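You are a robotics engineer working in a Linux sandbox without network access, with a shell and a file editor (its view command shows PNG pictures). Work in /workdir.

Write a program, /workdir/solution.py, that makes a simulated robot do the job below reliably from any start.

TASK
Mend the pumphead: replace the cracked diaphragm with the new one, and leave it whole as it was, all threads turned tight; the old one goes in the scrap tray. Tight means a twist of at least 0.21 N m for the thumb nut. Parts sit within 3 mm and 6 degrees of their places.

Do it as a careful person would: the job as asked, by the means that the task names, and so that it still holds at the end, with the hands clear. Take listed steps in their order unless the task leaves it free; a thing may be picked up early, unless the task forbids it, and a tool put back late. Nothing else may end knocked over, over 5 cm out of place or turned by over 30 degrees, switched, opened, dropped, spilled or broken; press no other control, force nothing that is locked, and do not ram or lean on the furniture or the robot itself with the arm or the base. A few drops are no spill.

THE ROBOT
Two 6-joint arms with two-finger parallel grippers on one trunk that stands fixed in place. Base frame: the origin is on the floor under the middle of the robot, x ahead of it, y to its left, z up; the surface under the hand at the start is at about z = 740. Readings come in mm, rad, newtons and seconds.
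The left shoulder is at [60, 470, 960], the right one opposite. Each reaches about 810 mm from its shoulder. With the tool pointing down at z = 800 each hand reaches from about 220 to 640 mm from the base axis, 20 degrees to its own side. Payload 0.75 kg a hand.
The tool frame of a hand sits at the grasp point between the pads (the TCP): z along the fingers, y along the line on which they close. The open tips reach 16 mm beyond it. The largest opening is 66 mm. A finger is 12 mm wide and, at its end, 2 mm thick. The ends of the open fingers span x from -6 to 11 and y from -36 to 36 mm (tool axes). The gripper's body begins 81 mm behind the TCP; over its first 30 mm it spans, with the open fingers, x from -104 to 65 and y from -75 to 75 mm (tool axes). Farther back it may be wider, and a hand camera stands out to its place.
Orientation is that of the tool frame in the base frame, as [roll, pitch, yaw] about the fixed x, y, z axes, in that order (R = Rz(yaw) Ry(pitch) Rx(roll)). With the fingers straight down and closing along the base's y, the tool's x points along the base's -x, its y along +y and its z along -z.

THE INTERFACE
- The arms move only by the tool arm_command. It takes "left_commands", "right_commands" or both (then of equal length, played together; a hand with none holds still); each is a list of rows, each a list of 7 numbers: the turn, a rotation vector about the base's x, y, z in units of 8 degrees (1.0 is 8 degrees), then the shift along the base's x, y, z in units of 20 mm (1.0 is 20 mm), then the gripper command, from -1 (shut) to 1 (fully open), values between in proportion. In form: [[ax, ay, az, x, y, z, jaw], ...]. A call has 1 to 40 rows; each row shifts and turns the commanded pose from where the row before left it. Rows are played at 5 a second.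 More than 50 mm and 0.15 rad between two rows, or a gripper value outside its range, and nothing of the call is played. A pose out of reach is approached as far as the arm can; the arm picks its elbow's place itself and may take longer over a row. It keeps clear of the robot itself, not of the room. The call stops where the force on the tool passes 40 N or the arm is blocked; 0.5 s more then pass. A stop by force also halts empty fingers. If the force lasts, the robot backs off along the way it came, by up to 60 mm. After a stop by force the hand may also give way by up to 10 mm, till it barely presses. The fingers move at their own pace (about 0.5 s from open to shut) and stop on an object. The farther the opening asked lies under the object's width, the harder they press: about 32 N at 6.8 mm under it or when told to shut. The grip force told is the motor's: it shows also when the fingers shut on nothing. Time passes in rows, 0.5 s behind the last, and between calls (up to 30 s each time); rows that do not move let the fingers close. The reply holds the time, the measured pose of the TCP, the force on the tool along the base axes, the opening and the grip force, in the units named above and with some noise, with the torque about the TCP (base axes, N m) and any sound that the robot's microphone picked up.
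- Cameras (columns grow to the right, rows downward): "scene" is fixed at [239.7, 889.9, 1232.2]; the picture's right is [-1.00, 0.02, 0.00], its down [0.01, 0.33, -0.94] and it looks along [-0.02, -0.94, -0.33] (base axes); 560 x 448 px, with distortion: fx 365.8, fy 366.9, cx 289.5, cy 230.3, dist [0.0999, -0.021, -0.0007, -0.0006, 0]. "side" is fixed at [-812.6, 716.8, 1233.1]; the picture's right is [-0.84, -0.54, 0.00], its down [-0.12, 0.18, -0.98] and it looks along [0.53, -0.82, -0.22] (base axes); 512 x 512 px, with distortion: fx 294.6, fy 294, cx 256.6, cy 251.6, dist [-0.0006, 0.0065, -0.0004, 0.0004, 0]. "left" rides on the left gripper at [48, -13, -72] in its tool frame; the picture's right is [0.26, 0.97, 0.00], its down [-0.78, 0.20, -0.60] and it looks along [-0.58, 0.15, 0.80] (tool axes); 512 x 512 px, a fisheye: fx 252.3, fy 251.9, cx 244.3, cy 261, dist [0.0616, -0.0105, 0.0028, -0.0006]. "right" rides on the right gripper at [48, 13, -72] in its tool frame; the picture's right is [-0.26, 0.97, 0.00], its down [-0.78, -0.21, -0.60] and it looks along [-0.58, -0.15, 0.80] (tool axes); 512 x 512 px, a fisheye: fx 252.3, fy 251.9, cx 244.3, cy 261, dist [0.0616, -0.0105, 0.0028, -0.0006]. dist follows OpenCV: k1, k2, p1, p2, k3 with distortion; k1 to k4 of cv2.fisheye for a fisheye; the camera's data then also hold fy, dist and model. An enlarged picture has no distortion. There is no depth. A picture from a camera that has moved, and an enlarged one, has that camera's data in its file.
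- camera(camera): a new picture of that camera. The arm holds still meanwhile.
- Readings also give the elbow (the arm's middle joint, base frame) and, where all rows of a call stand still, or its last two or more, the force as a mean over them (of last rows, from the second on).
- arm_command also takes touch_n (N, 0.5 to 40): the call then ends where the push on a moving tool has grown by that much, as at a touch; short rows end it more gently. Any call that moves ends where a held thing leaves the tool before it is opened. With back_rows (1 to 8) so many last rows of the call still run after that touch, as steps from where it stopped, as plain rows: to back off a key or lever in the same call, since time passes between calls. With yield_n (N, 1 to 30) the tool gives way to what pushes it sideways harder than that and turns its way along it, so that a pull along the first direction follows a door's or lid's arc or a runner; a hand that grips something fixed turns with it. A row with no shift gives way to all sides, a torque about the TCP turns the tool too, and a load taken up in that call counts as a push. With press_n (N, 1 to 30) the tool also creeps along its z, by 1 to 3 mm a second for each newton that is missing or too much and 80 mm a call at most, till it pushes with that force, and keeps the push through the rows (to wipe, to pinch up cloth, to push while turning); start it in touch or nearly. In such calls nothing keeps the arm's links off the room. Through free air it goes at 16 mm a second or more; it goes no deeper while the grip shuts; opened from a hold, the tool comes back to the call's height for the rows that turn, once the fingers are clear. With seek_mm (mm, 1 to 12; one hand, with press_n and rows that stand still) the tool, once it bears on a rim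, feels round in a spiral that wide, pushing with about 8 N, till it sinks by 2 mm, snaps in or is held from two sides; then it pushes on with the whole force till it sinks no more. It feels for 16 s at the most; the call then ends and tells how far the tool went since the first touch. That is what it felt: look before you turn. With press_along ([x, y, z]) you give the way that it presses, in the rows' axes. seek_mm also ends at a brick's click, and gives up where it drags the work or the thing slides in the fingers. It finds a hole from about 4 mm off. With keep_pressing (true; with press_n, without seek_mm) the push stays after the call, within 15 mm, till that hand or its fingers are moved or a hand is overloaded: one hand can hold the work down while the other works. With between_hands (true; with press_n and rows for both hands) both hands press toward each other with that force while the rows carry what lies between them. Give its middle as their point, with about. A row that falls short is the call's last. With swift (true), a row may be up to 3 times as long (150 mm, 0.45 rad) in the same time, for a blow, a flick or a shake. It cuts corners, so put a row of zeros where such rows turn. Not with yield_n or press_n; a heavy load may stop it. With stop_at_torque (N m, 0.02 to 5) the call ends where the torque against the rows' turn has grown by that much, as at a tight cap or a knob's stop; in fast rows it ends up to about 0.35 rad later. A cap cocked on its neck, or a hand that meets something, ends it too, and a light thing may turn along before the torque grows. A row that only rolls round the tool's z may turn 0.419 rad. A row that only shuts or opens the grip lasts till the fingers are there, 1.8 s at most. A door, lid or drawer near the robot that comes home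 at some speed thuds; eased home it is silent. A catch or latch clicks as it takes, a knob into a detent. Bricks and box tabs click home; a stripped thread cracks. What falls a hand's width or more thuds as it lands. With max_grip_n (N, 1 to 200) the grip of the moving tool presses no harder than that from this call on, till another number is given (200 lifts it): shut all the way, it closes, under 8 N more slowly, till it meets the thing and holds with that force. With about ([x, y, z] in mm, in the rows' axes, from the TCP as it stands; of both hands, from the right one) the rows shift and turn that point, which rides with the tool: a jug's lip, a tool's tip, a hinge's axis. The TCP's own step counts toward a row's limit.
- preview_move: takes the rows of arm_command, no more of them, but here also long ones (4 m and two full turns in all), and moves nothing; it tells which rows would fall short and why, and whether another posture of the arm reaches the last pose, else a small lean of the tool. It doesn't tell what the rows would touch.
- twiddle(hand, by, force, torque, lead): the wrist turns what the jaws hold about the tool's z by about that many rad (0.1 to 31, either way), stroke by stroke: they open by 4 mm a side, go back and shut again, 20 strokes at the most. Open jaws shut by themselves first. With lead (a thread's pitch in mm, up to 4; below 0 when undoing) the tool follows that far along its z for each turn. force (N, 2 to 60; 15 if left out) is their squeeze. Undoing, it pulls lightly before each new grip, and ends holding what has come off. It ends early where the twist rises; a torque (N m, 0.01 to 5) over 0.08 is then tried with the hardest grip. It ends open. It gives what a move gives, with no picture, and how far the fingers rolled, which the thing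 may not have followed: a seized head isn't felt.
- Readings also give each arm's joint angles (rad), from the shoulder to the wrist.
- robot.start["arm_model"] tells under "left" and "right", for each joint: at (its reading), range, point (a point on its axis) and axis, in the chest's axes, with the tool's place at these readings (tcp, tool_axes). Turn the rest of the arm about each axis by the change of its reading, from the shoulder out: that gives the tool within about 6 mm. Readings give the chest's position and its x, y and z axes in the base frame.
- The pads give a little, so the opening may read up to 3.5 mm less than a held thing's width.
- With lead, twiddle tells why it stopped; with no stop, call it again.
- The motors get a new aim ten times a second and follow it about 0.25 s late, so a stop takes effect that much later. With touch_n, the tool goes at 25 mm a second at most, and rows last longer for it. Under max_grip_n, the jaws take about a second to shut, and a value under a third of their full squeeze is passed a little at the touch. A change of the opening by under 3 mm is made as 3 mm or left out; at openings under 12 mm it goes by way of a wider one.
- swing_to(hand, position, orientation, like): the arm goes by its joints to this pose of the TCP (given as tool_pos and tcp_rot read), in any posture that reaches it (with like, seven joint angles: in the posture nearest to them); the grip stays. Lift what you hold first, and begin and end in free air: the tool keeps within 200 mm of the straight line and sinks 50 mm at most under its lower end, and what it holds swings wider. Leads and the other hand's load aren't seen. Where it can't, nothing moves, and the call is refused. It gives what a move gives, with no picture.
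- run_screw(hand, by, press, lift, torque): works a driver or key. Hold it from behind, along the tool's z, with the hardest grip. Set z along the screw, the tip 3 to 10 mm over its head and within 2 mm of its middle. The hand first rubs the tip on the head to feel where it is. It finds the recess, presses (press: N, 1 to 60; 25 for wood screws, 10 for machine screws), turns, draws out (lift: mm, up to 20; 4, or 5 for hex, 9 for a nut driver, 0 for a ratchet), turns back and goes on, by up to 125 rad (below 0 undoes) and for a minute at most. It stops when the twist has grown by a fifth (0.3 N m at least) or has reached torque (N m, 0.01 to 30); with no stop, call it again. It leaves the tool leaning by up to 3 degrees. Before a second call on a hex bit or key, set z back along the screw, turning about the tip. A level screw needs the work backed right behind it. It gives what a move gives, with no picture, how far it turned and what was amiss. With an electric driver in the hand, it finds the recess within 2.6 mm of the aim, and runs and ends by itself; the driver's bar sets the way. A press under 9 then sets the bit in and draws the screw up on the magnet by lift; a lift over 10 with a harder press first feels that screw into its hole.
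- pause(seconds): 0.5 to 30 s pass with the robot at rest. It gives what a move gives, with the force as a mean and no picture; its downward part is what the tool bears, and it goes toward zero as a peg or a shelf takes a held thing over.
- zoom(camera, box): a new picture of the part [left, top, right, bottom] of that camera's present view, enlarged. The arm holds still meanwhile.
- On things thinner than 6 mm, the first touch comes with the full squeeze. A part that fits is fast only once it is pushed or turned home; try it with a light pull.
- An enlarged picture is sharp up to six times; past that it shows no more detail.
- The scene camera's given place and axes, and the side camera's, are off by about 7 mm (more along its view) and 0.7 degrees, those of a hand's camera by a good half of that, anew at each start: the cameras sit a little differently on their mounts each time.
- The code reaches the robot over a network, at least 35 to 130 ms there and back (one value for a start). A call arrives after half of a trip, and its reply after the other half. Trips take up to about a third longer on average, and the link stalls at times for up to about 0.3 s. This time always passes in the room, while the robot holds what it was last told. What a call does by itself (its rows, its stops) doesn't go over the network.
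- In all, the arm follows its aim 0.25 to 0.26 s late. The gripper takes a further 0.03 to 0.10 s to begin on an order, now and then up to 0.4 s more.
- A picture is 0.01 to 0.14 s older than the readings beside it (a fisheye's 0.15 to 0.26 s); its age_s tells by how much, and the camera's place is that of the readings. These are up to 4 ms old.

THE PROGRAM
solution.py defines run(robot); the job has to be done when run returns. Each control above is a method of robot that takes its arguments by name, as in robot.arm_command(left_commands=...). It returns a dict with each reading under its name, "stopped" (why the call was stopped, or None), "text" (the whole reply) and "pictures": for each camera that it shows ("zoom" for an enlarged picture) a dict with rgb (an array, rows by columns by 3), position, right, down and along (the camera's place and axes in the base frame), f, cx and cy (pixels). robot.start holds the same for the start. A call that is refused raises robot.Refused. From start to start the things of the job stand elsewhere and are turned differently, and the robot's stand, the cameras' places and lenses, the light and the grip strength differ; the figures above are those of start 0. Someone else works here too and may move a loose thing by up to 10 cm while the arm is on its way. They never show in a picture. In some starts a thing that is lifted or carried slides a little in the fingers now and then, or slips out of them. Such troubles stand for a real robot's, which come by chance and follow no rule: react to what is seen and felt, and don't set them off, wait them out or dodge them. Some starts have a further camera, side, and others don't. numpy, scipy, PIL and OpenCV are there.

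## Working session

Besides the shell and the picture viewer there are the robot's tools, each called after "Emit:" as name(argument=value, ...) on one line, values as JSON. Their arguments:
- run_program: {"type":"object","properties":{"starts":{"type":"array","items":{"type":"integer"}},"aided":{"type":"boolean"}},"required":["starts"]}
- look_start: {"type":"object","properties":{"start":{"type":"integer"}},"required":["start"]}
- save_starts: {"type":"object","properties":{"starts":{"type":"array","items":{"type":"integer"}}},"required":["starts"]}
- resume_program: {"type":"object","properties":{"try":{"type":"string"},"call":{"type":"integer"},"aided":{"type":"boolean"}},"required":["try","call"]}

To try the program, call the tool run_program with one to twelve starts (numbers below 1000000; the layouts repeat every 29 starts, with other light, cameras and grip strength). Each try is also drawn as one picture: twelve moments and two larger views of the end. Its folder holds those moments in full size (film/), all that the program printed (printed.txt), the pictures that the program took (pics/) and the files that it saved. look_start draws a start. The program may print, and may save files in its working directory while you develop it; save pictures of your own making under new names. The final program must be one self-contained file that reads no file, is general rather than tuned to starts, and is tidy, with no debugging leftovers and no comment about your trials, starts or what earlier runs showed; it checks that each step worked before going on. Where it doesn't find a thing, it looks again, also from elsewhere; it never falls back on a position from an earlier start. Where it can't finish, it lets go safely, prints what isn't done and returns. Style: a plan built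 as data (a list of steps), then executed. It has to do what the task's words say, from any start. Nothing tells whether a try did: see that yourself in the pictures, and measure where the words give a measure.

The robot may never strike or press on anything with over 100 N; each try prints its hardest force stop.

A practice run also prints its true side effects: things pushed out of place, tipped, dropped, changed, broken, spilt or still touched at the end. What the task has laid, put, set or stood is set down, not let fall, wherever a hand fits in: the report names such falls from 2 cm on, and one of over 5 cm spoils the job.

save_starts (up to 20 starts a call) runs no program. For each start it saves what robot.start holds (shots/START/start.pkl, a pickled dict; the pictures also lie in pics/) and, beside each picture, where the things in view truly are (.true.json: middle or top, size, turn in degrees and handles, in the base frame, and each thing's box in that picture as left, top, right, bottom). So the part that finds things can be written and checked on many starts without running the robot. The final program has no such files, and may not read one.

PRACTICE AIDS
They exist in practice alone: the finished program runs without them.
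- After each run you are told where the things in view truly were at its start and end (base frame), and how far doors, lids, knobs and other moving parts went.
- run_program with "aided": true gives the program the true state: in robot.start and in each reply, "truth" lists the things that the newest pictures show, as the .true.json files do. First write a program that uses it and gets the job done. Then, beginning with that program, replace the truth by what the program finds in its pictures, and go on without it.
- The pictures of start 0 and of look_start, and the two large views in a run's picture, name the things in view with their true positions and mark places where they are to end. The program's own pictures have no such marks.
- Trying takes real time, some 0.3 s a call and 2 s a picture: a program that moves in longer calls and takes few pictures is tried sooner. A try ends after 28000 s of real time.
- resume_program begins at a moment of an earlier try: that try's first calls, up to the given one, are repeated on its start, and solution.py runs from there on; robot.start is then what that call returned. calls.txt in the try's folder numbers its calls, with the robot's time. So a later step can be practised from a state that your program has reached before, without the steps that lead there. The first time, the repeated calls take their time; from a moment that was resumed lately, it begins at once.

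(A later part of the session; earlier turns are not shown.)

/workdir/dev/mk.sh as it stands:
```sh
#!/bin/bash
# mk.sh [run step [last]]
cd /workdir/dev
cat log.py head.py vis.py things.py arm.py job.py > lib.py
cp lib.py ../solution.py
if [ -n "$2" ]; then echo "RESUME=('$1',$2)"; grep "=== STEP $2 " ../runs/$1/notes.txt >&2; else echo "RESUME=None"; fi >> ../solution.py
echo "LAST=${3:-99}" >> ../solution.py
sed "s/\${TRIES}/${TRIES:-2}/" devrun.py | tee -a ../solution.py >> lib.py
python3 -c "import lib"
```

```bash
cd /workdir/dev; cat vis.py things.py
```

```text
import numpy as np, cv2
from scipy.spatial.transform import Rotation
from scipy import ndimage
from scipy.spatial import ConvexHull


# ---------------------------------------------------------------- geometry

def unit(v):
    v = np.asarray(v, float)
    return v / np.maximum(np.linalg.norm(v, axis=-1, keepdims=True), 1e-12)


def rot(v):
    return cv2.Rodrigues(np.array(v, float))[0]


def rotvec(R):
    return Rotation.from_matrix(R[:3, :3]).as_rotvec()


def frame(p=(0, 0, 0), R=None):
    T = np.eye(4)
    T[:3, 3] = p
    if R is not None:
        T[:3, :3] = R
    return T


def inv(T):
    return frame(-T[:3, :3].T @ T[:3, 3], T[:3, :3].T)


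def apply(T, p):
    return np.asarray(p, float) @ T[:3, :3].T + T[:3, 3]


def raised(T, height):
    return frame([0, 0, height]) @ T


def spun(T, angle):
    return T @ frame(R=rot([0, 0, angle]))


def tilt(T):
    return np.degrees(np.arccos(np.clip(T[2, 2], -1, 1)))


def ramp(x, low, high):
    return np.clip((x - low) / (high - low), 0, 1)


class Picture:
    """A picture with its lens; points are given in the camera's own axes."""

    def __init__(self, data, grey=None):
        self.rgb = data["rgb"].astype(np.float32)
        self.f = np.array([data["f"], data.get("fy", data["f"])])
        self.c = np.array([data["cx"], data["cy"]]) - (0.5 if "model" in data else 0.25)
        self.told = frame(data["position"], Rotation.from_matrix(
            np.array([data["right"], data["down"], data["along"]]).T).as_matrix())
        self.angle = np.linspace(0, 1.5, 3000)
        self.fisheye = data.get("model") == "fisheye"
        if self.fisheye:
            k, a = data["dist"], self.angle
            self.radius = a * (1 + k[0] * a ** 2 + k[1] * a ** 4 + k[2] * a ** 6 + k[3] * a ** 8)
        else:
            self.radius = np.tan(self.angle)
        self.grey = self.bench_colour() if grey is None else grey
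        r, g, b = np.moveaxis(np.log(cv2.GaussianBlur(self.rgb, (0, 0), 0.7) / self.grey + 0.08), 2, 0)
        self.green = ramp(np.minimum(g - r, 1.6 * (b - r)), 0.06, 0.28)
        self.gold = ramp(g - b, 0.10, 0.45) * ramp(r - g, -0.2, -0.05)
        self.red = ramp(r - g - np.maximum(g - b, 0), 0.15, 0.5)
        self.light = (r + g + b) / 3
        self.chroma = np.maximum(np.maximum(r, g), b) - np.minimum(np.minimum(r, g), b)
        dark = ramp(-self.light, 0.35, 0.8)
        self.cues = np.dstack([self.green, self.gold, self.red, self.light, dark]).astype(np.float32)

    def bench_colour(self):
        pixels = self.rgb[::4, ::4].reshape(-1, 3)
        top = pixels.max(1)
        plain = (top > 70) & (top < 250) & (np.ptp(pixels, axis=1) < 0.2 * top)
        return np.median(pixels[plain], 0) if plain.sum() > 50 else np.full(3, 170, np.float32)

    def shows(self, uv):
        inside = ((uv > 3) & (uv < np.array(self.rgb.shape[1::-1]) - 4)).all(-1)
        if self.fisheye:
            inside &= np.linalg.norm((uv - self.c) / self.f, axis=-1) < 1.1
        return inside

    def project(self, p):
        r = np.maximum(np.hypot(p[..., 0], p[..., 1]), 1e-9)
        scale = np.interp(np.arctan2(r, p[..., 2]), self.angle, self.radius) / r
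        return p[..., :2] * scale[..., None] * self.f + self.c

    def rays(self, uv):
        q = (np.asarray(uv, float) - self.c) / self.f
        r = np.maximum(np.linalg.norm(q, axis=-1), 1e-9)
        a = np.interp(r, self.radius, self.angle)
        return np.concatenate([q * (np.sin(a) / r)[..., None], np.cos(a)[..., None]], -1)


def sample(image, uv):
    uv = np.asarray(uv, np.float32)
    flat = uv.reshape(len(uv), -1, 2)
    out = cv2.remap(image, flat[..., 0], flat[..., 1], cv2.INTER_LINEAR, borderMode=cv2.BORDER_CONSTANT)
    return out.reshape(uv.shape[:-1] + image.shape[2:])


# ---------------------------------------------------------------- solids

class Box:
    def __init__(self, paint, x, y, z, outline=True):
        self.paint, self.outline = paint, outline
        self.lo, self.hi = np.array([x, y, z], float).T

    def moved(self, by):
        return Box(self.paint, *np.c_[self.lo + by, self.hi + by], self.outline)

    def distance(self, p):
        return np.linalg.norm(np.maximum(np.maximum(self.lo - p, p - self.hi), 0), axis=-1)

    def hit(self, eye, rays):
        with np.errstate(divide="ignore", invalid="ignore"):
            a, b = (self.lo - eye) / rays, (self.hi - eye) / rays
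        near, far = np.minimum(a, b).max(1), np.maximum(a, b).min(1)
        return np.where((near < far) & (near > 0), near, np.inf)

    def edges(self, eye, step):
        out = []
        for k in range(3):
            i, j = (k + 1) % 3, (k + 2) % 3
            n = int((self.hi[k] - self.lo[k]) / step)
            for a in (self.lo[i], self.hi[i]):
                for b in (self.lo[j], self.hi[j]):
                    row = np.zeros((n, 6))
                    row[:, k] = np.linspace(self.lo[k], self.hi[k], n + 2)[1:-1]
                    row[:, i], row[:, j], row[:, 3 + k] = a, b, 1
                    out.append(row)
        return np.vstack(out)


class Drum:
    """A cylinder along z (axis 2) or y (axis 1)."""

    def __init__(self, paint, middle, radius, span, axis=2, outline=True):
        self.paint, self.outline = paint, outline
        self.middle, self.radius, self.span, self.axis = np.array(middle, float), radius, span, axis
        self.plane = [k for k in range(3) if k != axis]

    def moved(self, by):
        return Drum(self.paint, self.middle + by[self.plane], self.radius, self.span + by[self.axis], self.axis, self.outline)

    def distance(self, p):
        out = np.linalg.norm(p[..., self.plane] - self.middle, axis=-1) - self.radius
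        beyond = np.maximum(self.span[0] - p[..., self.axis], p[..., self.axis] - self.span[1])
        return np.hypot(np.maximum(out, 0), np.maximum(beyond, 0))

    def hit(self, eye, rays):
        o, d = eye[self.plane] - self.middle, rays[:, self.plane]
        a, b = (d * d).sum(1) + 1e-12, d @ o
        with np.errstate(divide="ignore", invalid="ignore"):
            root = np.sqrt(b * b - a * (o @ o - self.radius ** 2))
            ends = (np.array(self.span)[:, None] - eye[self.axis]) / rays[:, self.axis]
        near = np.maximum((-b - root) / a, ends.min(0))
        far = np.minimum((-b + root) / a, ends.max(0))
        return np.where((near < far) & (near > 0), near, np.inf)

    def edges(self, eye, step):
        def points(angle, height, along):
            row = np.zeros((len(angle), 6))
            row[:, self.plane] = self.middle + self.radius * np.c_[np.cos(angle), np.sin(angle)]
            row[:, self.axis] = height
            if along:
                row[:, 3 + self.axis] = 1
            else:
                row[:, np.add(self.plane, 3)] = np.c_[-np.sin(angle), np.cos(angle)]
            return row

        ring = np.linspace(0, 2 * np.pi, max(12, int(2 * np.pi * self.radius / step)), endpoint=False)
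        length = self.span[1] - self.span[0]
        out = [points(ring, h, False) for h in (self.span if length > 0.5 else self.span[1:])]
        o = eye[self.plane] - self.middle
        if np.hypot(*o) > self.radius:
            heights = np.linspace(*self.span, int(length / step) + 2)[1:-1]
            for side in (-1, 1):
                angle = np.arctan2(o[1], o[0]) + side * np.arccos(self.radius / np.hypot(*o))
                out.append(points(np.full(len(heights), angle), heights, True))
        return np.vstack(out)


class Wedge:
    """The convex solid between two four-cornered ends."""

    def __init__(self, paint, corners, outline=True):
        self.paint, self.outline, self.corners = paint, outline, np.array(corners, float)
        self.planes = ConvexHull(self.corners).equations

    def hit(self, eye, rays):
        rate = rays @ self.planes[:, :3].T
        with np.errstate(divide="ignore", invalid="ignore"):
            t = -(self.planes[:, :3] @ eye + self.planes[:, 3]) / rate
        near, far = np.where(rate < 0, t, -np.inf).max(1), np.where(rate > 0, t, np.inf).min(1)
        return np.where((near < far) & (near > 0), near, np.inf)

    def edges(self, eye, step):
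        out = []
        for k in range(4):
            for a, b in (self.corners[[k, k + 4]], self.corners[[k, (k + 1) % 4]]):
                n = min(int(3 * np.linalg.norm(b - a) / step), 30)
                out.append(np.c_[np.linspace(a, b, n + 2)[1:-1], np.tile(unit(b - a), (n, 1))])
        return np.vstack(out)


def cast(scene, rays):
    """Depth and paint of the first solid on each ray; scene lists (solids, pose in the camera)."""
    depth, paint = np.full(len(rays), np.inf), np.zeros(len(rays), int)
    for solids, T in scene:
        eye, local = inv(T)[:3, 3], rays @ T[:3, :3]
        for solid in solids:
            t = solid.hit(eye, local)
            paint[t < depth] = solid.paint
            depth = np.minimum(t, depth)
    return depth, paint


# A paint is what it adds to each cue of a picture: green, gold, red, light and dark.
BENCH, GREEN, GOLD, GOLD_TOP, RED, WHITE, WHITE_TOP, STEEL, DARK, FINGER = range(10)
CUE = np.zeros((10, 5))
CUE[GREEN, 0] = CUE[GOLD, 1] = CUE[GOLD_TOP, 1] = CUE[RED, 2] = CUE[DARK, 4] = 1
CUE[[GOLD_TOP, WHITE, WHITE_TOP], 3] = 4, 5, 13


def outline(pic, solids, T, others=(), step=2.5):
    """Visible edge points of the solids, their normals in the picture and the cue that changes across them."""
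    eye = inv(T)[:3, 3]
    each = [s.edges(eye, step) if s.outline else np.zeros((0, 6)) for s in solids]
    owner = np.repeat(np.arange(len(each)), [len(e) for e in each])
    edges = np.vstack(each)
    p = apply(T, edges[:, :3])
    uv = pic.project(p)
    along = unit(pic.project(apply(T, edges[:, :3] + 0.1 * edges[:, 3:])) - uv)
    normal = np.c_[-along[:, 1], along[:, 0]]
    scene = [(solids, T), *others]
    distance = np.linalg.norm(p, axis=1)
    offsets = np.array([0, -0.5, 0.5, -2.5, 2.5])[:, None, None]
    depth, paint = (v.reshape(5, -1) for v in cast(scene, pic.rays(uv + offsets * normal).reshape(-1, 3)))
    cue = CUE[paint[2]] - CUE[paint[1]]
    cue[np.abs(cue[:, :3]).sum(1) > 0, 3:] = 0
    steady = (CUE[paint[1], :3] == CUE[paint[3], :3]).all(1) & (CUE[paint[2], :3] == CUE[paint[4], :3]).all(1)
    keep = pic.shows(uv) & (depth[0] > distance - 0.7) & cue.any(1) & steady & (paint != FINGER).all(0)
    return edges[keep, :3], normal[keep], cue[keep], owner[keep]


def match(pic, uv, normal, cue, reach, either_way):
    """How far along its normal each edge point's edge lies in the picture, and whether it was found."""
    s = np.arange(-reach - 3, reach + 3.01, 0.5)
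    line = uv[:, None] + s[None, :, None] * normal[:, None]
    profile = (sample(pic.cues, line) * cue[:, None]).sum(2)
    rise = ndimage.gaussian_filter1d(profile, 2.0, axis=1, order=1) * 7 * pic.shows(line)
    rise = np.where(either_way & (cue[:, 3:4] != 0), np.abs(rise), rise)
    peaks = (rise >= ndimage.maximum_filter1d(rise, 3, axis=1)) & (np.abs(s) <= reach)
    best = (np.minimum(rise, 0.8) * peaks * np.exp(-0.5 * (s / reach) ** 2)).argmax(1).clip(4, len(s) - 5)
    rows = np.arange(len(uv))
    colours = sample(pic.rgb, line)
    change = colours[rows, best + 4] - colours[rows, best - 4]
    slope = ndimage.gaussian_filter1d((colours * change[:, None]).sum(2), 1.4, axis=1, order=1)
    near = np.abs(np.arange(len(s)) - best[:, None]) <= 3
    top = np.where(near, slope, -np.inf).argmax(1)
    a, b, c = slope[rows, top - 1], slope[rows, top], slope[rows, top + 1]
    shift = s[top] + 0.25 * np.clip((a - c) / np.minimum(a - 2 * b + c, -1e-9), -1, 1)
    return shift, (rise[rows, best] > 0.2) & peaks[rows, best]


def motion(x):
    return frame(x[:3], rot(x[3:]))


def twist(T):
    return np.r_[T[:3, 3], rotvec(T)]


class Fit:
    """The pose in the camera at which the solids' edges lie on those of the picture."""

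    def __init__(self, pic, solids, guess, spread, others=(), reaches=(10, 6, 4, 2.5, 2), prior=None, either_way=False):
        T, prior = guess, guess if prior is None else prior
        stiffness = np.diag(1 / np.r_[spread[:3], np.radians(spread[3:])] ** 2)
        self.pose, self.share, self.count = T, 0.0, 0
        for reach in reaches:
            points, normal, cue, owner = outline(pic, solids, T, others)
            if len(points) < 8:
                return
            uv = pic.project(apply(T, points))
            shift, found = match(pic, uv, normal, cue, reach, either_way)
            seen = uv + shift[:, None] * normal
            for scale in (reach / 2, reach / 3, reach / 4):
                uv = pic.project(apply(T, points))
                miss = ((seen - uv) * normal).sum(1)
                J = np.array([((pic.project(apply(T @ motion(d), points)) - uv) * normal).sum(1)
                              for d in np.eye(6) * 1e-4]).T / 1e-4
                weight = found / (1 + (miss / scale) ** 2) ** 2 / (2 * scale) ** 2
                self.information = J.T @ (J * weight[:, None])
                T = T @ motion(np.linalg.solve(self.information + stiffness,
                                               J.T @ (weight * miss) - stiffness @ twist(inv(prior) @ T)))
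        good = found & (np.abs(miss) < 1.0)
        self.pose, self.share, self.count = T, good.mean(), good.sum()
        self.points, self.seen, self.normal, self.good, self.owner, self.miss = points, seen, normal, good, owner, miss  # dev

    def trust(self, mm, rad):
        """The matrix that weighs a deviation from this pose, which is no surer than so many mm and rad."""
        spread = 9 * np.linalg.inv(self.information + 1e-6 * np.eye(6)) + np.diag([mm] * 3 + [rad] * 3) ** 2
        return np.linalg.cholesky(np.linalg.inv(spread)).T


def best_fit(fits):
    return max(fits, key=lambda fit: fit.share)


# ---------------------------------------------------------------- the things
# Lengths are in mm. The pump's frame has its origin on the bench under the head, z up and the motor toward -y.

UP = np.array([0.0, 0.0, 1.0])
BENCH_HEIGHT = 740.0
STUDS, STUD_TOP = (39, -39), 139.0


def ring(cue, middle, height, inner, outer, count=12):
    """Pairs of points between which a cue drops, round a circle."""
    spokes = [np.array([np.cos(a), np.sin(a)]) for a in np.linspace(0, 2 * np.pi, count, endpoint=False)]
    return [(cue, height, middle + inner * spoke, middle + outer * spoke) for spoke in spokes]


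def border(cue, half, height, inward, outward):
    """Pairs of points between which a cue drops, round a rectangle."""
    pairs = []
    for out in np.vstack([np.eye(2), -np.eye(2)]):
        for along in (-0.7, -0.25, 0.25, 0.7):
            edge = (out + along * out[::-1]) * half
            pairs.append((cue, height, edge - inward * out, edge + outward * out))
    return pairs


@dataclass
class Shape:
    solids: list
    contrasts: list
    turns: int = 1
    rests: tuple = (np.eye(4),)


def diaphragm(side, top, cue):
    solids = [Drum(side, (0, 0), 24, (10, 13)), Drum(side, (0, 0), 10, (13, 24.9)), Drum(top, (0, 0), 10, (24.9, 25))]
    tipped = [frame(UP * 12.3, rot(0.46 * np.array([np.cos(a), np.sin(a), 0]))) @ frame(UP * -12.5)
              for a in np.arange(8) * np.pi / 4]
    return Shape(solids, ring(cue, (0, 0), 12, 17, 30, 16), rests=(np.eye(4), *tipped))


PUMP = [Box(GREEN, (-50, 50), (-140, 60), (6, 10)), Box(GREEN, (-37.8, 37.8), (-51.8, 51.8), (10, 76.6)),
        Box(STEEL, (-34, 34), (-52, 52), (78, 94)), Box(STEEL, (-38.2, -38), (-35.5, 35.5), (26.2, 56.6)),
        Box(RED, (-34.2, -34), (-3, 3), (78.7, 93.2)), Drum(STEEL, (0, 48), 37, (-134, -52), 1, outline=False),
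        *[Drum(STEEL, (0, y), 4, (94, STUD_TOP)) for y in STUDS]]
PLATE = Shape([Box(WHITE, (-28, 28), (-52, 52), (0, 20)), Box(RED, (-28.2, -28), (-3, 3), (0.5, 19.5)),
               *[Drum(GOLD, (0, y), 8, (20, 20.2)) for y in (15, -15)]],
              ring(1, (0, 15), 20, 3, 14, 8) + ring(1, (0, -15), 20, 3, 14, 8) + border(3, (28, 52), 12, 10, 12)[::2], 12)
COVER = Shape([Box(GREEN, (-28, 28), (-52, 52), (0.3, 16)), Box(RED, (-28.2, -28), (-3, 3), (0.5, 15.5)),
               Drum(GOLD, (0, 8), 4.3, (52, 72), 1), Drum(GOLD, (0, 8), 4.3, (-72, -52), 1)],
              border(0, (28, 52), 8, 7, 14) + ring(1, (0, 63), 8, 0, 16, 4) + ring(1, (0, -63), 8, 0, 16, 4), 12)
NUT = Shape([Drum(GOLD, (0, 0), 9, (0, 6.2)), Drum(GOLD, (0, 0), 14.6, (6.2, 16.9)),
             Drum(GOLD_TOP, (0, 0), 14.6, (16.9, 17))], ring(1, (0, 0), 12, 9, 22))
OLD_DIAPHRAGM, NEW_DIAPHRAGM = diaphragm(GOLD, GOLD_TOP, 1), diaphragm(WHITE, WHITE_TOP, 3)
OLD_IN_RECESS = [Drum(GOLD, (0, 0), 25.05, (13, 13.1)), *OLD_DIAPHRAGM.solids[1:]]
TRAY = Shape([Box(RED, (-60, 60), (-50, 50), (0, 25))], border(2, (60, 50), 15, 10, 16), 12)
TRAY_FLOOR = 4.0
TRAY_WALLS = [Box(RED, (-60, 60), (-50, 50), (0, TRAY_FLOOR)),
              *[Box(RED, x, (-50, 50), (0, 25)) for x in ((-60, -55), (55, 60))],
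              *[Box(RED, (-60, 60), y, (0, 25)) for y in ((-50, -45), (45, 50))]]
WHOLE_PUMP = Shape(PUMP + [solid.moved(place) for shape, place in
                           [(PLATE, UP * 94), (COVER, UP * 114), *[(NUT, np.array([0, y, 130])) for y in STUDS]]
                           for solid in shape.solids],
                   [pair for y in STUDS for pair in
                    ring(1, (0, y), 143, 9, 23, 8) + [(0, 136, np.array([x, 0]), np.array([0, y])) for x in (-14, 0, 14)]],
                   18, (np.eye(4), frame(R=rot(UP * np.pi))))


def fingers(opening, paint=FINGER):
    """The hand as its camera sees it, in the tool's frame."""
    top = -40 if paint == DARK else -60
    tip = np.array([[-1.1, 0.05, 16], [8.8, 0.05, 16], [8.8, 1.8, 16], [-1.1, 1.8, 16]])
    flare = np.array([[-19.4, 5.3, -56], [11.3, 5.3, -56], [11.3, 24.2, -56], [-19.4, 24.2, -56]]) / 56
    corners = np.vstack([tip, tip + (16 - top) * flare]) + [0, opening / 2, 0]
    solids = [Box(FINGER, (-104, 30), (-75, 75), (-111, -75))]
    for side in (-1, 1):
        span = sorted(side * (opening / 2 + np.array([3, 28])))
        solids += [Wedge(paint, corners * [1, side, 1]), Drum(FINGER, (19, -52), 12.5, span, 1)]
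    return solids


@functools.lru_cache
def hand_points(opening):
    """Points all over the hand, in the tool's frame."""
    def block(x, y, z, step):
        axes = [np.linspace(low, high, int(abs(high - low) / step) + 2) for low, high in (x, y, z)]
        return np.unique(np.stack(np.meshgrid(*axes), -1).reshape(-1, 3), axis=0)

    finger = np.vstack([block((-1.1 - 0.35 * h, 8.8 + 0.2 * h), (0.1 * h, 1.8 + 0.43 * h), (16 - h, 16 - h), 8)
                        for h in range(0, 64, 7)] + [block((-22, 31), (3, 28), (-80, -42), 12)]) + [0, opening / 2, 0]
    return np.vstack([finger, finger * [1, -1, 1], block((-22, 22), (-75, 75), (-111, -81), 16),
                      block((30, 65), (-35, 35), (-111, -66), 16), block((-104, -22), (-30, 30), (-150, -104), 20),
                      block((-32, 32), (-40, 40), (-230, -111), 25)])


CELL = 2.5
GRID = np.dstack(np.meshgrid(*[np.arange(-180, 181) * CELL] * 2, indexing="ij"))


class View:
    """A hand camera's picture, with where the camera was and what of the hand is in its way."""

    def __init__(self, pic, camera, hand):
        self.pic, self.camera, self.hand = pic, camera, hand
        self.coarse = np.dstack(np.meshgrid(*[np.arange(0, n, 4) + 1.5 for n in pic.rgb.shape[1::-1]]))

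    def clear(self):
        depth = cast(self.hand, self.pic.rays(self.coarse).reshape(-1, 3))[0].reshape(self.coarse.shape[:2])
        clear = ndimage.binary_erosion(np.isinf(depth) & self.pic.shows(self.coarse))
        return np.kron(clear, np.ones((4, 4), np.float32))

    def pixels(self, places, height):
        return self.pic.project(apply(inv(self.camera), np.insert(places, 2, height, axis=-1)))

    def fit(self, solids, guess, spread, others=(), **options):
        back = inv(self.camera)
        fit = Fit(self.pic, solids, back @ guess, spread, self.hand + [(s, back @ T) for s, T in others], **options)
        fit.place = self.camera @ fit.pose
        return fit

    def roughly(self, solids, guess, far=22):
        """The guess, turned about the camera so that its green and gold lie on those of the picture."""
        T = inv(self.camera) @ guess
        paint = cast([(solids, T), *self.hand], self.pic.rays(self.coarse).reshape(-1, 3))[1].reshape(self.coarse.shape[:2])
        masks, score = CUE[paint, :2].astype(np.float32), 0
        if not masks.any():
            return guess
        for cue, weight in ((0, 1), (1, 3)):
            seen = np.pad(cv2.resize(self.pic.cues[..., cue], paint.shape[::-1], interpolation=cv2.INTER_AREA), far)
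            mask = masks[..., cue] - cv2.GaussianBlur(masks[..., cue], (0, 0), 5)
            score = score + weight * cv2.matchTemplate(seen, mask, cv2.TM_CCORR)
        shift = 4 * (np.array(np.unravel_index(score.argmax(), score.shape))[::-1] - far)
        middle = self.coarse[masks.any(2)].mean(0)
        return self.camera @ frame(R=rot(np.cross(self.pic.rays(middle), self.pic.rays(middle + shift)))) @ T

    def candidates(self, shape, floor=0.0):
        """Places and turns on the floor at which the picture has the shape's contrasts, the best first."""
        grid, maps = GRID + self.camera[:2, 3], {}
        for cue, height in {pair[:2] for pair in shape.contrasts}:
            uv = self.pixels(grid, floor + height)
            values = sample(self.pic.cues[..., cue], uv) * (12 if cue == 3 else 1.3)
            maps[cue, height] = np.pad(np.where(sample(self.clear, uv) > 0.5, values, np.nan), 45, constant_values=np.nan)
        scores, turns = [], [rot(UP * np.pi * k / shape.turns) for k in range(shape.turns)]
        for R in turns:
            total = 0
            for cue, height, *pair in shape.contrasts:
                inner, outer = (maps[cue, height][i:i + len(grid), j:j + len(grid)]
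                                for i, j in np.rint(np.array(pair) @ R[:2, :2].T / CELL).astype(int) + 45)
                total = total + np.nan_to_num(np.clip(inner - outer, -1, 1))
            scores.append(cv2.GaussianBlur(total / len(shape.contrasts), (0, 0), 1))
        best, turn = np.max(scores, 0), np.argmax(scores, 0)
        peaks = sorted(zip(*np.nonzero((best == ndimage.maximum_filter(best, 15)) & (best > 0.5))), key=lambda p: -best[p])
        return [frame([*grid[p], floor], turns[turn[p]]) for p in peaks[:6]]

    def search(self, shape, floor=0.0, others=(), spread=(8, 8, 3, 1.5, 1.5, 6)):
        """Every good fit of the shape lying on the floor, the best first."""
        found = []
        for T in self.candidates(shape, floor):
            fit = best_fit(self.fit(shape.solids, T @ rest, spread, others) for rest in shape.rests)
            found.append(self.fit(shape.solids, fit.place, (4, 4, 2, 6, 6, 3), others))
        return sorted((fit for fit in found if fit.share > 0.55 and fit.count > 20), key=lambda fit: -fit.share)

    def bare_bench(self, known):
        """The cells of the grid that show plain bench, unbroken from cells known to be bench."""
        edges = ndimage.gaussian_gradient_magnitude(self.pic.light, 1.2)
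        plain = (edges < 0.012) & (self.pic.chroma < 0.12) & (self.pic.light > -0.6) & (self.clear > 0)
        plain = ndimage.binary_erosion(ndimage.binary_closing(plain), iterations=2).astype(np.float32)
        patches = ndimage.label(ndimage.binary_opening(sample(plain, self.pixels(GRID, 0)) > 0.5, iterations=3))[0]
        touching = np.bincount(patches[known], minlength=patches.max() + 1) > 30
        return touching[patches] & (patches > 0)
```

```bash
cd /workdir/dev; ./mk.sh; cat nt.sh; cat rd.py tr.py sh.py
```

```text
#!/bin/bash
# nt.sh run [from [to]]
grep -v '^ *[~^]*$' /workdir/runs/$1/notes.txt | grep -v '^    [a-z]' | grep -v Traceback | sed 's/  */ /g; s/\[ /[/g; s/File "solution.py", //' | awk -v a=${2:-0} -v b=${3:-99999} '{ if ($1 ~ /^[0-9]+$/) n=$1; if (n>=a && n<=b) print }' | cut -c1-${W:-190}
import sys
from util import *
np.set_printoptions(precision=3,suppress=True,linewidth=200)
L=load(sys.argv[1]); a,b=int(sys.argv[2]),int(sys.argv[3]); s=sys.argv[4]
for e in L:
    if isinstance(e[3],dict) and a<=e[0]<=b and 'time' in e[3]:
        print(e[0],e[1][:3],e[3]['time'],len(e[2].get(s+'_commands',[])),e[2].get('max_grip_n',''),e[3][s+'_tool_pos'],e[3][s+'_joint angles'][6],'w',e[3][s+'_grip_width'],e[3][s+'_finger_force'],'F',e[3][s+'_contact_force'],e[3][s+'_wrist_torque'])
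import sys
from util import *
L=load(sys.argv[1]); last={}
for e in L:
    if isinstance(e[3],dict):
        for t in e[3].get('truth') or []:
            if any(a in t['name'] for a in sys.argv[2:]) and 'centre' in t:
                v=(tuple(t['centre']),t['yaw'],t['tilt'])
                if last.get(t['name'])!=v: print(e[0],t['name'],v); last[t['name']]=v
import sys
from util import *
L,K=looks(sys.argv[1]); ns=[int(x) for x in sys.argv[3:]]
box={'c':(140,150,400,410),'f':(0,0,512,512),'m':(80,80,440,440)}[sys.argv[2]]
ims=[]
for k in K:
    if k[0] in ns:
        im=k[-1]['rgb'][box[1]:box[3],box[0]:box[2]].copy(); cv2.putText(im,str(k[0]),(3,14),0,.45,(255,255,0),1); ims.append(im)
tile(ims,min(3,len(ims)),500)
```

Emit:
run_program(starts=[17,8,13], aided=true)

```text
start 17: the program ran to its end; ended at 1294 s after 793 calls; force stops 1, the hardest at 42 N; side effects: none; picture: runs/020_start17/film.png
truly, at the start (base frame, mm): new diaphragm middle [274.0, -43.0, 752.0], turned 38.0 degrees; valve plate middle [382.0, -30.0, 844.0], turned -90.0 degrees; head cover middle [382.0, -30.0, 862.0], turned -90.0 degrees; thumb nut middle [382.0, 9.0, 878.0], turned -90.0 degrees; thumb nut middle [382.0, -69.0, 878.0], turned -90.0 degrees; scrap tray top [392.0, -265.0, 744.0], turned 90.0 degrees; spare pump middle [382.0, -70.0, 810.0], turned -90.0 degrees; spares block middle [382.0, 140.0, 748.0], turned -90.0 degrees; blue plug middle [403.0, 300.0, 746.0], turned 90.0 degrees; blue lead middle [308.0, 323.0, 743.0]; blue plug middle [403.0, 346.0, 746.0], turned 90.0 degrees; scrap tray middle [392.0, -265.0, 752.0], turned -90.0 degrees; leaflet middle [721.0, -23.0, 873.0], turned -76.0 degrees; blue plug middle [403.0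, 395.0, 746.0], turned 90.0 degrees
truly, at the end (base frame, mm): valve plate middle [382.0, -30.0, 844.0], turned -90.0 degrees; head cover middle [382.0, -31.0, 862.0], turned -90.0 degrees; thumb nut middle [382.0, 9.0, 878.0], turned -15.0 degrees; thumb nut middle [382.0, -69.0, 878.0], turned -14.0 degrees; cracked diaphragm middle [392.0, -264.0, 756.0], turned -75.0 degrees; scrap tray top [392.0, -265.0, 744.0], turned 90.0 degrees; cold pack middle [352.0, -440.0, 748.0], turned -95.0 degrees; blue lead middle [308.0, 418.0, 743.0]; blue plug middle [403.0, 395.0, 746.0], turned 90.0 degrees; blue plug middle [403.0, 441.0, 746.0], turned 90.0 degrees; blue plug middle [403.0, 346.0, 746.0], turned 90.0 degrees; blue lead middle [308.0, 323.0, 743.0]; blue plug middle [403.0, 488.0, 746.0], turned 90.0 degrees; blue plug middle [403.0, 300.0, 746.0], turned 90.0 degrees; sample case middle [462.0, -440.0, 749.0], turned -86.0 degrees; scrap tray middle [392.0, -265.0, 752.0], turned -90.0 degrees
truly, parts that move: brown mailer left inner wall turns from 90 (shut) to 0 (open) degrees: 0 at the start, 0 to 0 on the way, 0 at the end; brown mailer left wall top turns from 90 (shut) to 0 (open) degrees: 0 at the start, 0 to 0 on the way, 0 at the end; brown mailer left outer wall turns from 90 (shut) to 0 (open) degrees: -0 at the start, -0 to -0 on the way, -0 at the end; brown mailer left front ear turns from 90 (shut) to 0 (open) degrees: -0 at the start, -0 to -0 on the way, -0 at the end; brown mailer left back ear turns from 90 (shut) to 0 (open) degrees: 0 at the start, 0 to 0 on the way, 0 at the end
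Trouble while trying to put in the new diaphragm: the new diaphragm is not where it was.
Trouble while trying to put back the valve plate: stopped in row 28 (right hand): the force on the tool passed its limit at 42 N (the readings are from after the stop); the commanded pose is now the measured one.
DONE

start 8: the program ran to its end; ended at 680 s after 399 calls; force stops 0; side effects: none; picture: runs/020_start8/film.png
truly, at the start (base frame, mm): new diaphragm middle [324.0, -96.0, 752.0], turned -101.0 degrees; valve plate middle [432.0, -30.0, 844.0], turned -90.0 degrees; head cover middle [432.0, -30.0, 862.0], turned -90.0 degrees; thumb nut middle [432.0, 9.0, 878.0], turned -90.0 degrees; thumb nut middle [432.0, -69.0, 878.0], turned -90.0 degrees; scrap tray top [442.0, -265.0, 744.0], turned 90.0 degrees; spare pump middle [432.0, -70.0, 810.0], turned -90.0 degrees; spares block middle [432.0, 140.0, 748.0], turned -90.0 degrees; scrap tray middle [442.0, -265.0, 752.0], turned -90.0 degrees; blue plug middle [453.0, 299.0, 746.0], turned 90.0 degrees; leaflet middle [678.0, -34.0, 873.0], turned -90.0 degrees; blue lead middle [359.0, 323.0, 743.0]; blue plug middle [453.0, 346.0, 746.0], turned 90.0 degrees; cold pack middle [402.0, -440.0, 748.0], turned -95.0 degrees
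truly, at the end (base frame, mm): new diaphragm middle [324.0, -96.0, 752.0], turned -101.0 degrees; valve plate middle [604.0, -338.0, 750.0], turned -90.0 degrees; head cover middle [314.0, -228.0, 748.0], turned -90.0 degrees; thumb nut middle [313.0, 87.0, 748.0], turned 157.0 degrees; thumb nut middle [315.0, 4.0, 748.0], turned -172.0 degrees; cracked diaphragm middle [432.0, -30.0, 833.0], turned -90.0 degrees; scrap tray top [442.0, -265.0, 744.0], turned 90.0 degrees; spare pump middle [432.0, -70.0, 810.0], turned -90.0 degrees; spares block middle [432.0, 140.0, 748.0], turned -90.0 degrees; leaflet middle [678.0, -34.0, 873.0], turned -90.0 degrees; scrap tray middle [442.0, -265.0, 752.0], turned -90.0 degrees; blue lead middle [359.0, 418.0, 743.0]; blue lead middle [359.0, 323.0, 743.0]; blue plug middle [453.0, 394.0, 746.0], turned 90.0 degrees; blue plug middle [453.0, 441.0, 746.0], turned 90.0 degrees; blue plug middle [453.0, 346.0, 746.0], turned 90.0 degrees
truly, parts that move: brown mailer left inner wall turns from 90 (shut) to 0 (open) degrees: 0 at the start, 0 to 0 on the way, 0 at the end; brown mailer left wall top turns from 90 (shut) to 0 (open) degrees: 0 at the start, 0 to 0 on the way, 0 at the end; brown mailer left front ear turns from 90 (shut) to 0 (open) degrees: -0 at the start, -0 to -0 on the way, -0 at the end; brown mailer left outer wall turns from 90 (shut) to 0 (open) degrees: -0 at the start, -0 to -0 on the way, -0 at the end; brown mailer left lid wing turns from 90 (shut) to 0 (open) degrees: 0 at the start, 0 to 0 on the way, 0 at the end
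Trouble while trying to scrap the cracked diaphragm: the cracked diaphragm is not where it was.
Trouble while trying to scrap the cracked diaphragm: the cracked diaphragm is not where it was.
GAVE UP scrap cracked diaphragm

start 13: the program ran to its end; ended at 607 s after 364 calls; force stops 0; side effects: none; picture: runs/020_start13/film.png
truly, at the start (base frame, mm): new diaphragm middle [277.0, 58.0, 752.0], turned -46.0 degrees; valve plate middle [382.0, -30.0, 844.0], turned -90.0 degrees; head cover middle [382.0, -30.0, 862.0], turned -90.0 degrees; thumb nut middle [382.0, 9.0, 878.0], turned -90.0 degrees; thumb nut middle [382.0, -69.0, 878.0], turned -90.0 degrees; scrap tray top [392.0, -265.0, 744.0], turned 90.0 degrees; scrap tray middle [392.0, -265.0, 752.0], turned -90.0 degrees; spare pump middle [382.0, -70.0, 810.0], turned -90.0 degrees; spares block middle [382.0, 140.0, 748.0], turned -90.0 degrees; cold pack middle [352.0, -440.0, 748.0], turned -95.0 degrees; sample case middle [462.0, -440.0, 749.0], turned -86.0 degrees; blue lead middle [309.0, 323.0, 743.0]; blue plug middle [403.0, 299.0, 746.0], turned 90.0 degrees; brown mailer left inner wall middle [369.0, -556.0, 741.0], turned to 0.0 degrees (shut 90.0, open 0.0); blue plug middle [403.0, 346.0, 746.0], turned 90.0 degrees; leaflet middle [635.0, 22.0, 873.0], turned -97.0 degrees
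truly, at the end (base frame, mm): new diaphragm middle [277.0, 58.0, 752.0], turned -46.0 degrees; valve plate middle [534.0, -277.0, 750.0], turned -90.0 degrees; head cover middle [263.0, -177.0, 748.0], turned -90.0 degrees; thumb nut middle [384.0, 218.0, 748.0], turned -159.0 degrees; thumb nut middle [272.0, -57.0, 748.0], turned 92.0 degrees; cracked diaphragm middle [382.0, -29.0, 833.0], turned -90.0 degrees; scrap tray top [392.0, -265.0, 744.0], turned 90.0 degrees; spare pump middle [382.0, -70.0, 810.0], turned -90.0 degrees; spares block middle [382.0, 140.0, 748.0], turned -90.0 degrees; leaflet middle [635.0, 22.0, 873.0], turned -97.0 degrees; scrap tray middle [392.0, -265.0, 752.0], turned -90.0 degrees; blue lead middle [309.0, 418.0, 743.0]; blue plug middle [403.0, 394.0, 746.0], turned 90.0 degrees; blue plug middle [403.0, 441.0, 746.0], turned 90.0 degrees; blue lead middle [309.0, 323.0, 743.0]; blue plug middle [403.0, 346.0, 746.0], turned 90.0 degrees
truly, parts that move: brown mailer left inner wall turns from 90 (shut) to 0 (open) degrees: 0 at the start, 0 to 0 on the way, 0 at the end; brown mailer left wall top turns from 90 (shut) to 0 (open) degrees: 0 at the start, 0 to 0 on the way, 0 at the end; brown mailer left outer wall turns from 90 (shut) to 0 (open) degrees: -0 at the start, -0 to -0 on the way, -0 at the end; brown mailer left front ear turns from 90 (shut) to 0 (open) degrees: -0 at the start, -0 to -0 on the way, -0 at the end
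Trouble while trying to scrap the cracked diaphragm: the cracked diaphragm is not where it was.
Trouble while trying to scrap the cracked diaphragm: the cracked diaphragm is not where it was.
GAVE UP scrap cracked diaphragm
```

```bash
cd /workdir/dev; grep "=== " ../runs/020_start17/notes.txt; W=170 ./nt.sh 020_start8 380 | head -30
```

```text
0 === STEP 0 look over bench 0 0
57 === STEP 1 unscrew outlet nut 86 15
163 === STEP 2 unscrew inlet nut 265 17
263 === STEP 3 lift off head cover 421 18
300 === STEP 4 lift off valve plate 468 19
337 === STEP 5 scrap cracked diaphragm 517 20
384 === STEP 6 put in new diaphragm 575 23
446 === STEP 7 put back valve plate 675 29
541 === STEP 8 put back head cover 805 32
575 === STEP 9 screw on inlet nut 844 33
676 === STEP 10 screw on outlet nut 1001 35
791 === STEP 11 take away hands 1192 37
793 === END 1195 37
380 check pump 0.85 51 [-135.24 18.47 8.2 7.31 20.15 19.5 ]
383 check pump 0.71 165 [-0.23 2.32 4.71 1.27 -0.36 0.23]
386 at seat? cracked diaphragm 0.94 119 [-0.85 0.14 84.52] 4.16 true [0 0 93] y-90 t0
389 seen scrap tray 0.91 161 [9.39 -235.88 -1.04] 0.95
392 again scrap tray 0.92 162 [9.22 -236.08 -0.91] 1.37
392 choose cracked diaphragm 0.76 ('right', np.float64(0.0), np.float64(1.1912196362947511))
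396 sight cracked diaphragm 0.53 62 [0.76 -0.45 83.45] 3.91 true [0 0 93] y-90 t0
399 sight cracked diaphragm 0.43 37 [0.09 -0.2 81.39] 3.77 true [0 0 93] y-90 t0
 line 1191, in fetch
 line 1172, in pick
 line 1054, in sight
 line 554, in require
<run_path>.Trouble: the cracked diaphragm is not where it was
```

View /workdir/runs/020_start17/film.png

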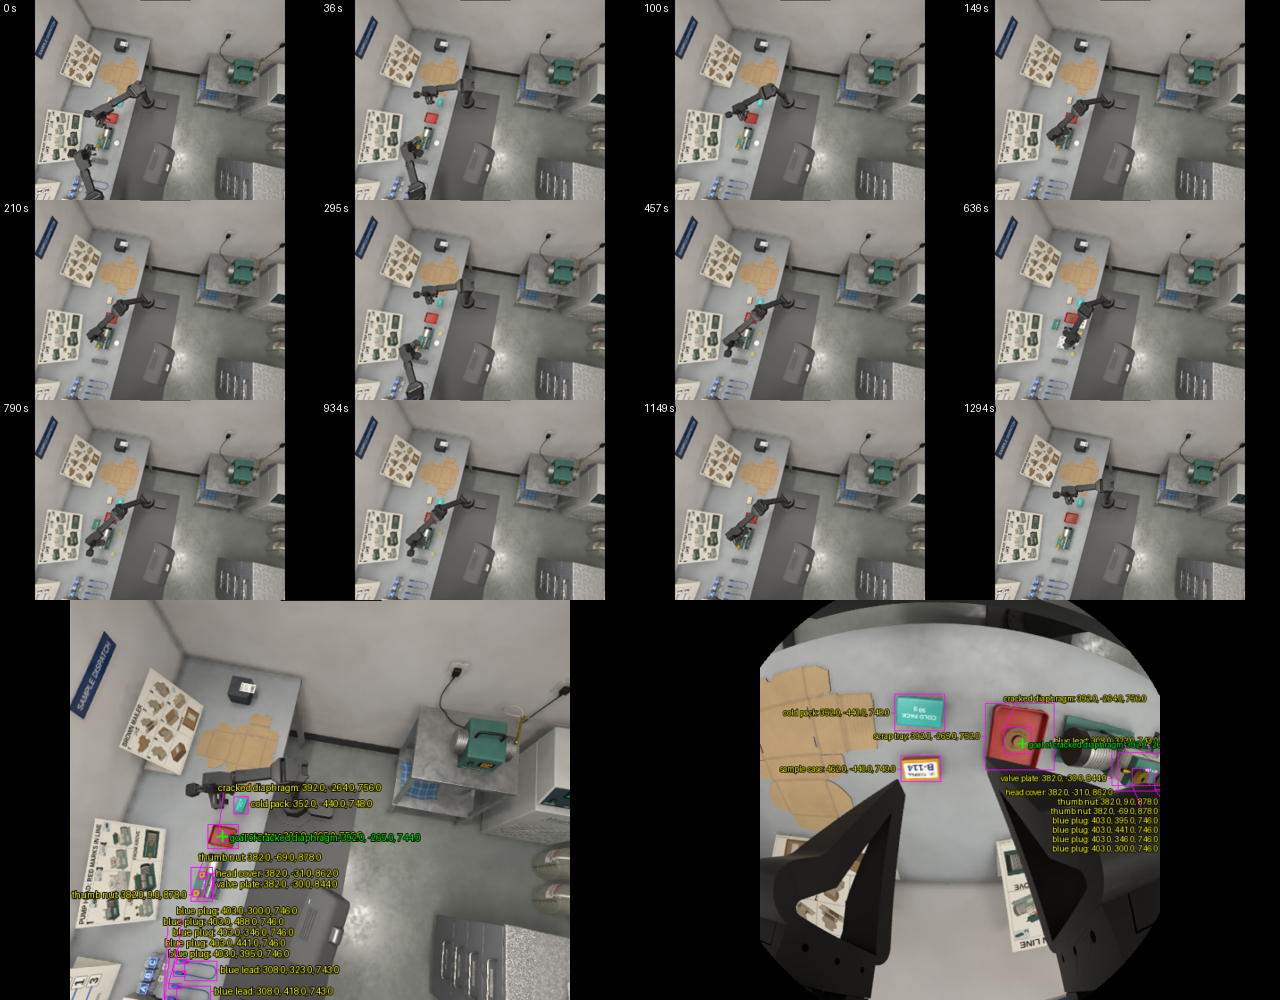

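```bash
cd /workdir/dev; W=150 ./nt.sh 020_start17 337 575 | grep -v '^ line'
```

```text
337 sight valve plate 1.0 170 [-118.95 -207.5 -0.42] 0.29 true [-119 -207 10] y-90 t0
337 === STEP 5 scrap cracked diaphragm 517 20
340 seen scrap tray 0.91 160 [10.07 -235.44 -1. ] 0.84
343 again scrap tray 0.91 160 [9.95 -235.43 -0.83] 0.76
343 choose cracked diaphragm 1.48 ('right', np.float64(0.0), np.float64(-2.2675683641380497))
347 sight cracked diaphragm 0.72 83 [-0.09 0.41 81.63] 0.5 true [0 0 93] y-90 t0
350 sight cracked diaphragm 0.6 61 [-0.2 0.29 81.28] 0.33 true [0 0 93] y-90 t0
362 sight cracked diaphragm 0.53 42 [-0.1 0.71 81.97] 0.39 true [0 1 93] y-90 t0
365 held cracked diaphragm 0.81 0.78 67 [0.05 0.15 -0. 0.28 -0.15 -0. ] at [-0.47 0.58 102.08] 0.23 true [0 0 114] y-90 t0
371 held cracked diaphragm 0.16 0.93 79 [-0.04 0.04 -4.98 -0.08 0.15 -0. ] at [7.68 -235.71 49.22] 0.15 true [8 -236 61] y-75 t0
375 held cracked diaphragm 0.79 0.78 66 at [10.76 -235.07 21.34] 0.28 true [11 -235 33] y-75 t0
378 held cracked diaphragm 0.71 0.69 59 at [7.63 -236.17 8.56] 0.34 true [8 -236 20] y-75 t0
380 down 1.5 [10.33 -234.42 5.25] [-4.0, -2.2, -0.3]
384 sight cracked diaphragm 0.87 108 [10.67 -234.63 4.39] 0.62 true [10 -234 16] y-75 t0
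384 === STEP 6 put in new diaphragm 575 23
384 choose new diaphragm 2.12 ('right', np.float64(6.776618231767655e-06), np.float64(-1.9333200967767048))
388 sight new diaphragm 0.97 120 [-108.64 -12.94 1.21] 0.62 true [-108 -13 12] y38 t0
391 sight new diaphragm 0.08 9 [-108.27 -14.44 0.15] 0.35 true [-132 -31 12] y38 t25
<run_path>.Trouble: the new diaphragm is not where it was
400 check pump 0.9 227 [-0.65 1.55 -2.75 -0.11 1.03 0.08]
403 seen new diaphragm 0.96 118 [-133.86 -31.91 0.97] 22.53
406 again new diaphragm 0.73 87 [-133.5 -32. 2.36] 25.83
406 choose new diaphragm 11.04 ('right', np.float64(9.00000000000153), np.float64(2.024575625263204))
410 sight new diaphragm 0.86 111 [-132.25 -30.96 2.26] 25.07 true [-129 -28 12] y38 t25
413 sight new diaphragm 0.79 95 [-131.56 -30.69 2.06] 24.94 true [-128 -28 12] y38 t25
426 held new diaphragm 0.2 0.92 83 [-0.13 1.61 0.4 -0.56 0.29 -0. ] at [-129.87 -30.67 19.36] 25.46 true [-127 -27 30] y39 t24
430 held new diaphragm 0.53 0.6 52 at [-2.27 1.08 159.6 ] 0.37 true [-2 1 170] y130 t2
434 held new diaphragm 0.62 0.68 61 at [-2.33 0.04 100.23] 0.36 true [-2 -1 111] y130 t1
435 peck new diaphragm [0. 0.] before [-1.55 1. 3.23] [0.01 0.22 0.03]
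439 held new diaphragm 0.78 0.82 74 at [0.82 1.1 86.33] 0.19 true [1 1 97] y130 t1
440 home [0.51 0.8 0.55] [-6.1, -7.4, -0.7]
442 held new diaphragm 0.82 0.86 72 at [0.41 1.5 82.52] 0.13 true [1 1 93] y130 t0
446 sight new diaphragm 0.65 74 [0.53 1.06 82.44] 0.13 true [1 1 93] y130 t0
446 === STEP 7 put back valve plate 675 29
446 choose valve plate 3.22 ('right', np.float64(6.331754823653221e-06), np.float64(0.7010987392205454))
450 sight valve plate 0.99 169 [-119.06 -207.5 -0.39] 0.3 true [-119 -207 10] y-90 t0
453 sight valve plate 0.99 168 [-119. -207.88 -0.41] 0.37 true [-119 -207 10] y-90 t0
467 held valve plate 0.95 0.95 143 [0.01 -0.21 0.15 -0.24 -0.02 0.14] at [-117.88 -207.98 19.56] 0.27 true [-118 -207 30] y-90 t0
470 held valve plate 0.92 0.91 138 at [1.05 -3.05 155.3 ] 0.77 true [1 -2 165] y-90 t1
474 held valve plate 0.87 0.87 131 at [0.33 -1.62 148.65] 0.71 true [1 -1 158] y-90 t0
475 peck valve plate [0. 0.] before [1.14 -1.84 4.48] [0. -0.03 -0.28]
479 held valve plate 0.89 0.89 133 at [0.04 0.24 135.35] 0.39 true [0 1 145] y-90 t0
480 >> arm_command {} stopped in row 28 (right hand): the force on the tool passed its limit at 42 N (the readings are from after the stop); the comma
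<run_path>.Trouble: stopped in row 28 (right hand): the force on the tool passed its limit at 42 N (the readings are from after the stop); the command
483 spot valve plate 1.39 1 [-120. -210. 0. 0. 0. 0.]
486 held valve plate 0.62 0.87 127 [0.06 -0.22 0.45 -1.4 0.05 -0. ] at [-118.79 -210.88 50.25] 1.33 true [-119 -210 61] y-90 t2
490 held valve plate 0.95 0.95 142 at [-117.81 -208.95 15.85] 0.02 true [-118 -208 26] y-90 t0
493 held valve plate 0.98 0.99 147 at [-120.37 -208.21 5.23] 0.23 true [-120 -207 16] y-90 t0
494 down 1.5 [-119.15 -208.61 -0.35] [-3.5, -2.5, 2.1]
495 down 4 [-118.44 -207.75 -0.35] [-2.6, -3.3, 8.4]
499 sight valve plate 1.0 170 [-118.31 -207.32 -0.38] 0.26 true [-118 -207 10] y-90 t0
506 check pump 0.88 319 [-0.61 1.26 -2.51 0.72 0.87 0.06]
506 choose valve plate 3.21 ('right', np.float64(6.445849674396954e-06), np.float64(0.6957748057504418))
510 sight valve plate 0.99 169 [-118.35 -207.26 -0.35] 0.24 true [-118 -207 10] y-90 t0
513 sight valve plate 0.99 168 [-118.25 -207.48 -0.5 ] 0.29 true [-118 -207 10] y-90 t0
522 held valve plate 0.93 0.93 141 [-0.02 0.12 0.2 0.06 0.08 -0.12] at [-116.15 -205.88 20.63] 0.5 true [-116 -205 31] y-90 t0
525 held valve plate 0.91 0.91 138 at [-0.21 -0.88 162.58] 0.56 true [0 -1 172] y-90 t1
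529 held valve plate 0.91 0.91 137 at [0.03 -0.02 149.7 ] 0.32 true [0 0 159] y-90 t0
530 peck valve plate [0. 0.] before [0.04 1.36 8.34] [0.28 -0.06 -0.01]
534 held valve plate 0.91 0.91 137 at [-1.09 -1.16 131.08] 0.51 true [-1 -1 141] y-90 t0
535 home [-0.14 -0.34 0.13] [-3.7, -3.7, -2.4]
537 held valve plate 0.56 0.86 125 [-0. -0.14 0.26 -1.51 0.01 -0.1 ] at [-0.77 -0.94 95.26] 0.67 true [-1 0 105] y-90 t1
541 sight valve plate 0.74 123 [-0.81 -0.78 94.51] 0.38 true [-1 0 104] y-90 t0
541 === STEP 8 put back head cover 805 32
541 choose head cover 3.76 ('right', np.float64(7.871404088081626e-06), np.float64(0.9883253102744709))
545 sight head cover 0.89 151 [141.59 -148.22 -0.04] 0.78 true [141 -148 8] y-90 t0
548 sight head cover 0.86 144 [141.35 -148.35 0.16] 0.51 true [141 -148 8] y-90 t0
556 held head cover 0.71 0.9 132 [-0.03 -0.35 0.47 -0.48 -0.09 -0.26] at [140.98 -148.83 17.82] 0.18 true [141 -148 25] y-90 t0
559 held head cover 0.93 0.91 131 at [-0.62 -1.36 158.47] 0.37 true [0 -1 166] y-90 t0
563 held head cover 0.9 0.87 127 at [0.97 -1.28 150.39] 0.23 true [1 -1 158] y-90 t0
564 peck head cover [0. 0.] before [-0.02 -0.06 0.95] [-0.26 0.3 0.14]
568 held head cover 0.91 0.89 130 at [-0.55 -1.11 131.98] 0.09 true [0 -1 140] y-90 t0
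569 home [-0.77 -0.69 0.06] [-4.3, -4.4, -4.6]
571 held head cover 0.9 0.9 122 at [-0.65 -1. 114.59] 0.34 true [-1 -1 122] y-90 t0
575 sight head cover 0.91 120 [-0.75 -0.87 114.22] 0.22 true [-1 -1 122] y-90 t0
575 === STEP 9 screw on inlet nut 844 33
575 choose inlet nut 4.23 ('left', np.float64(6.273929367455621e-06), np.float64(-0.23929685118624128))
```

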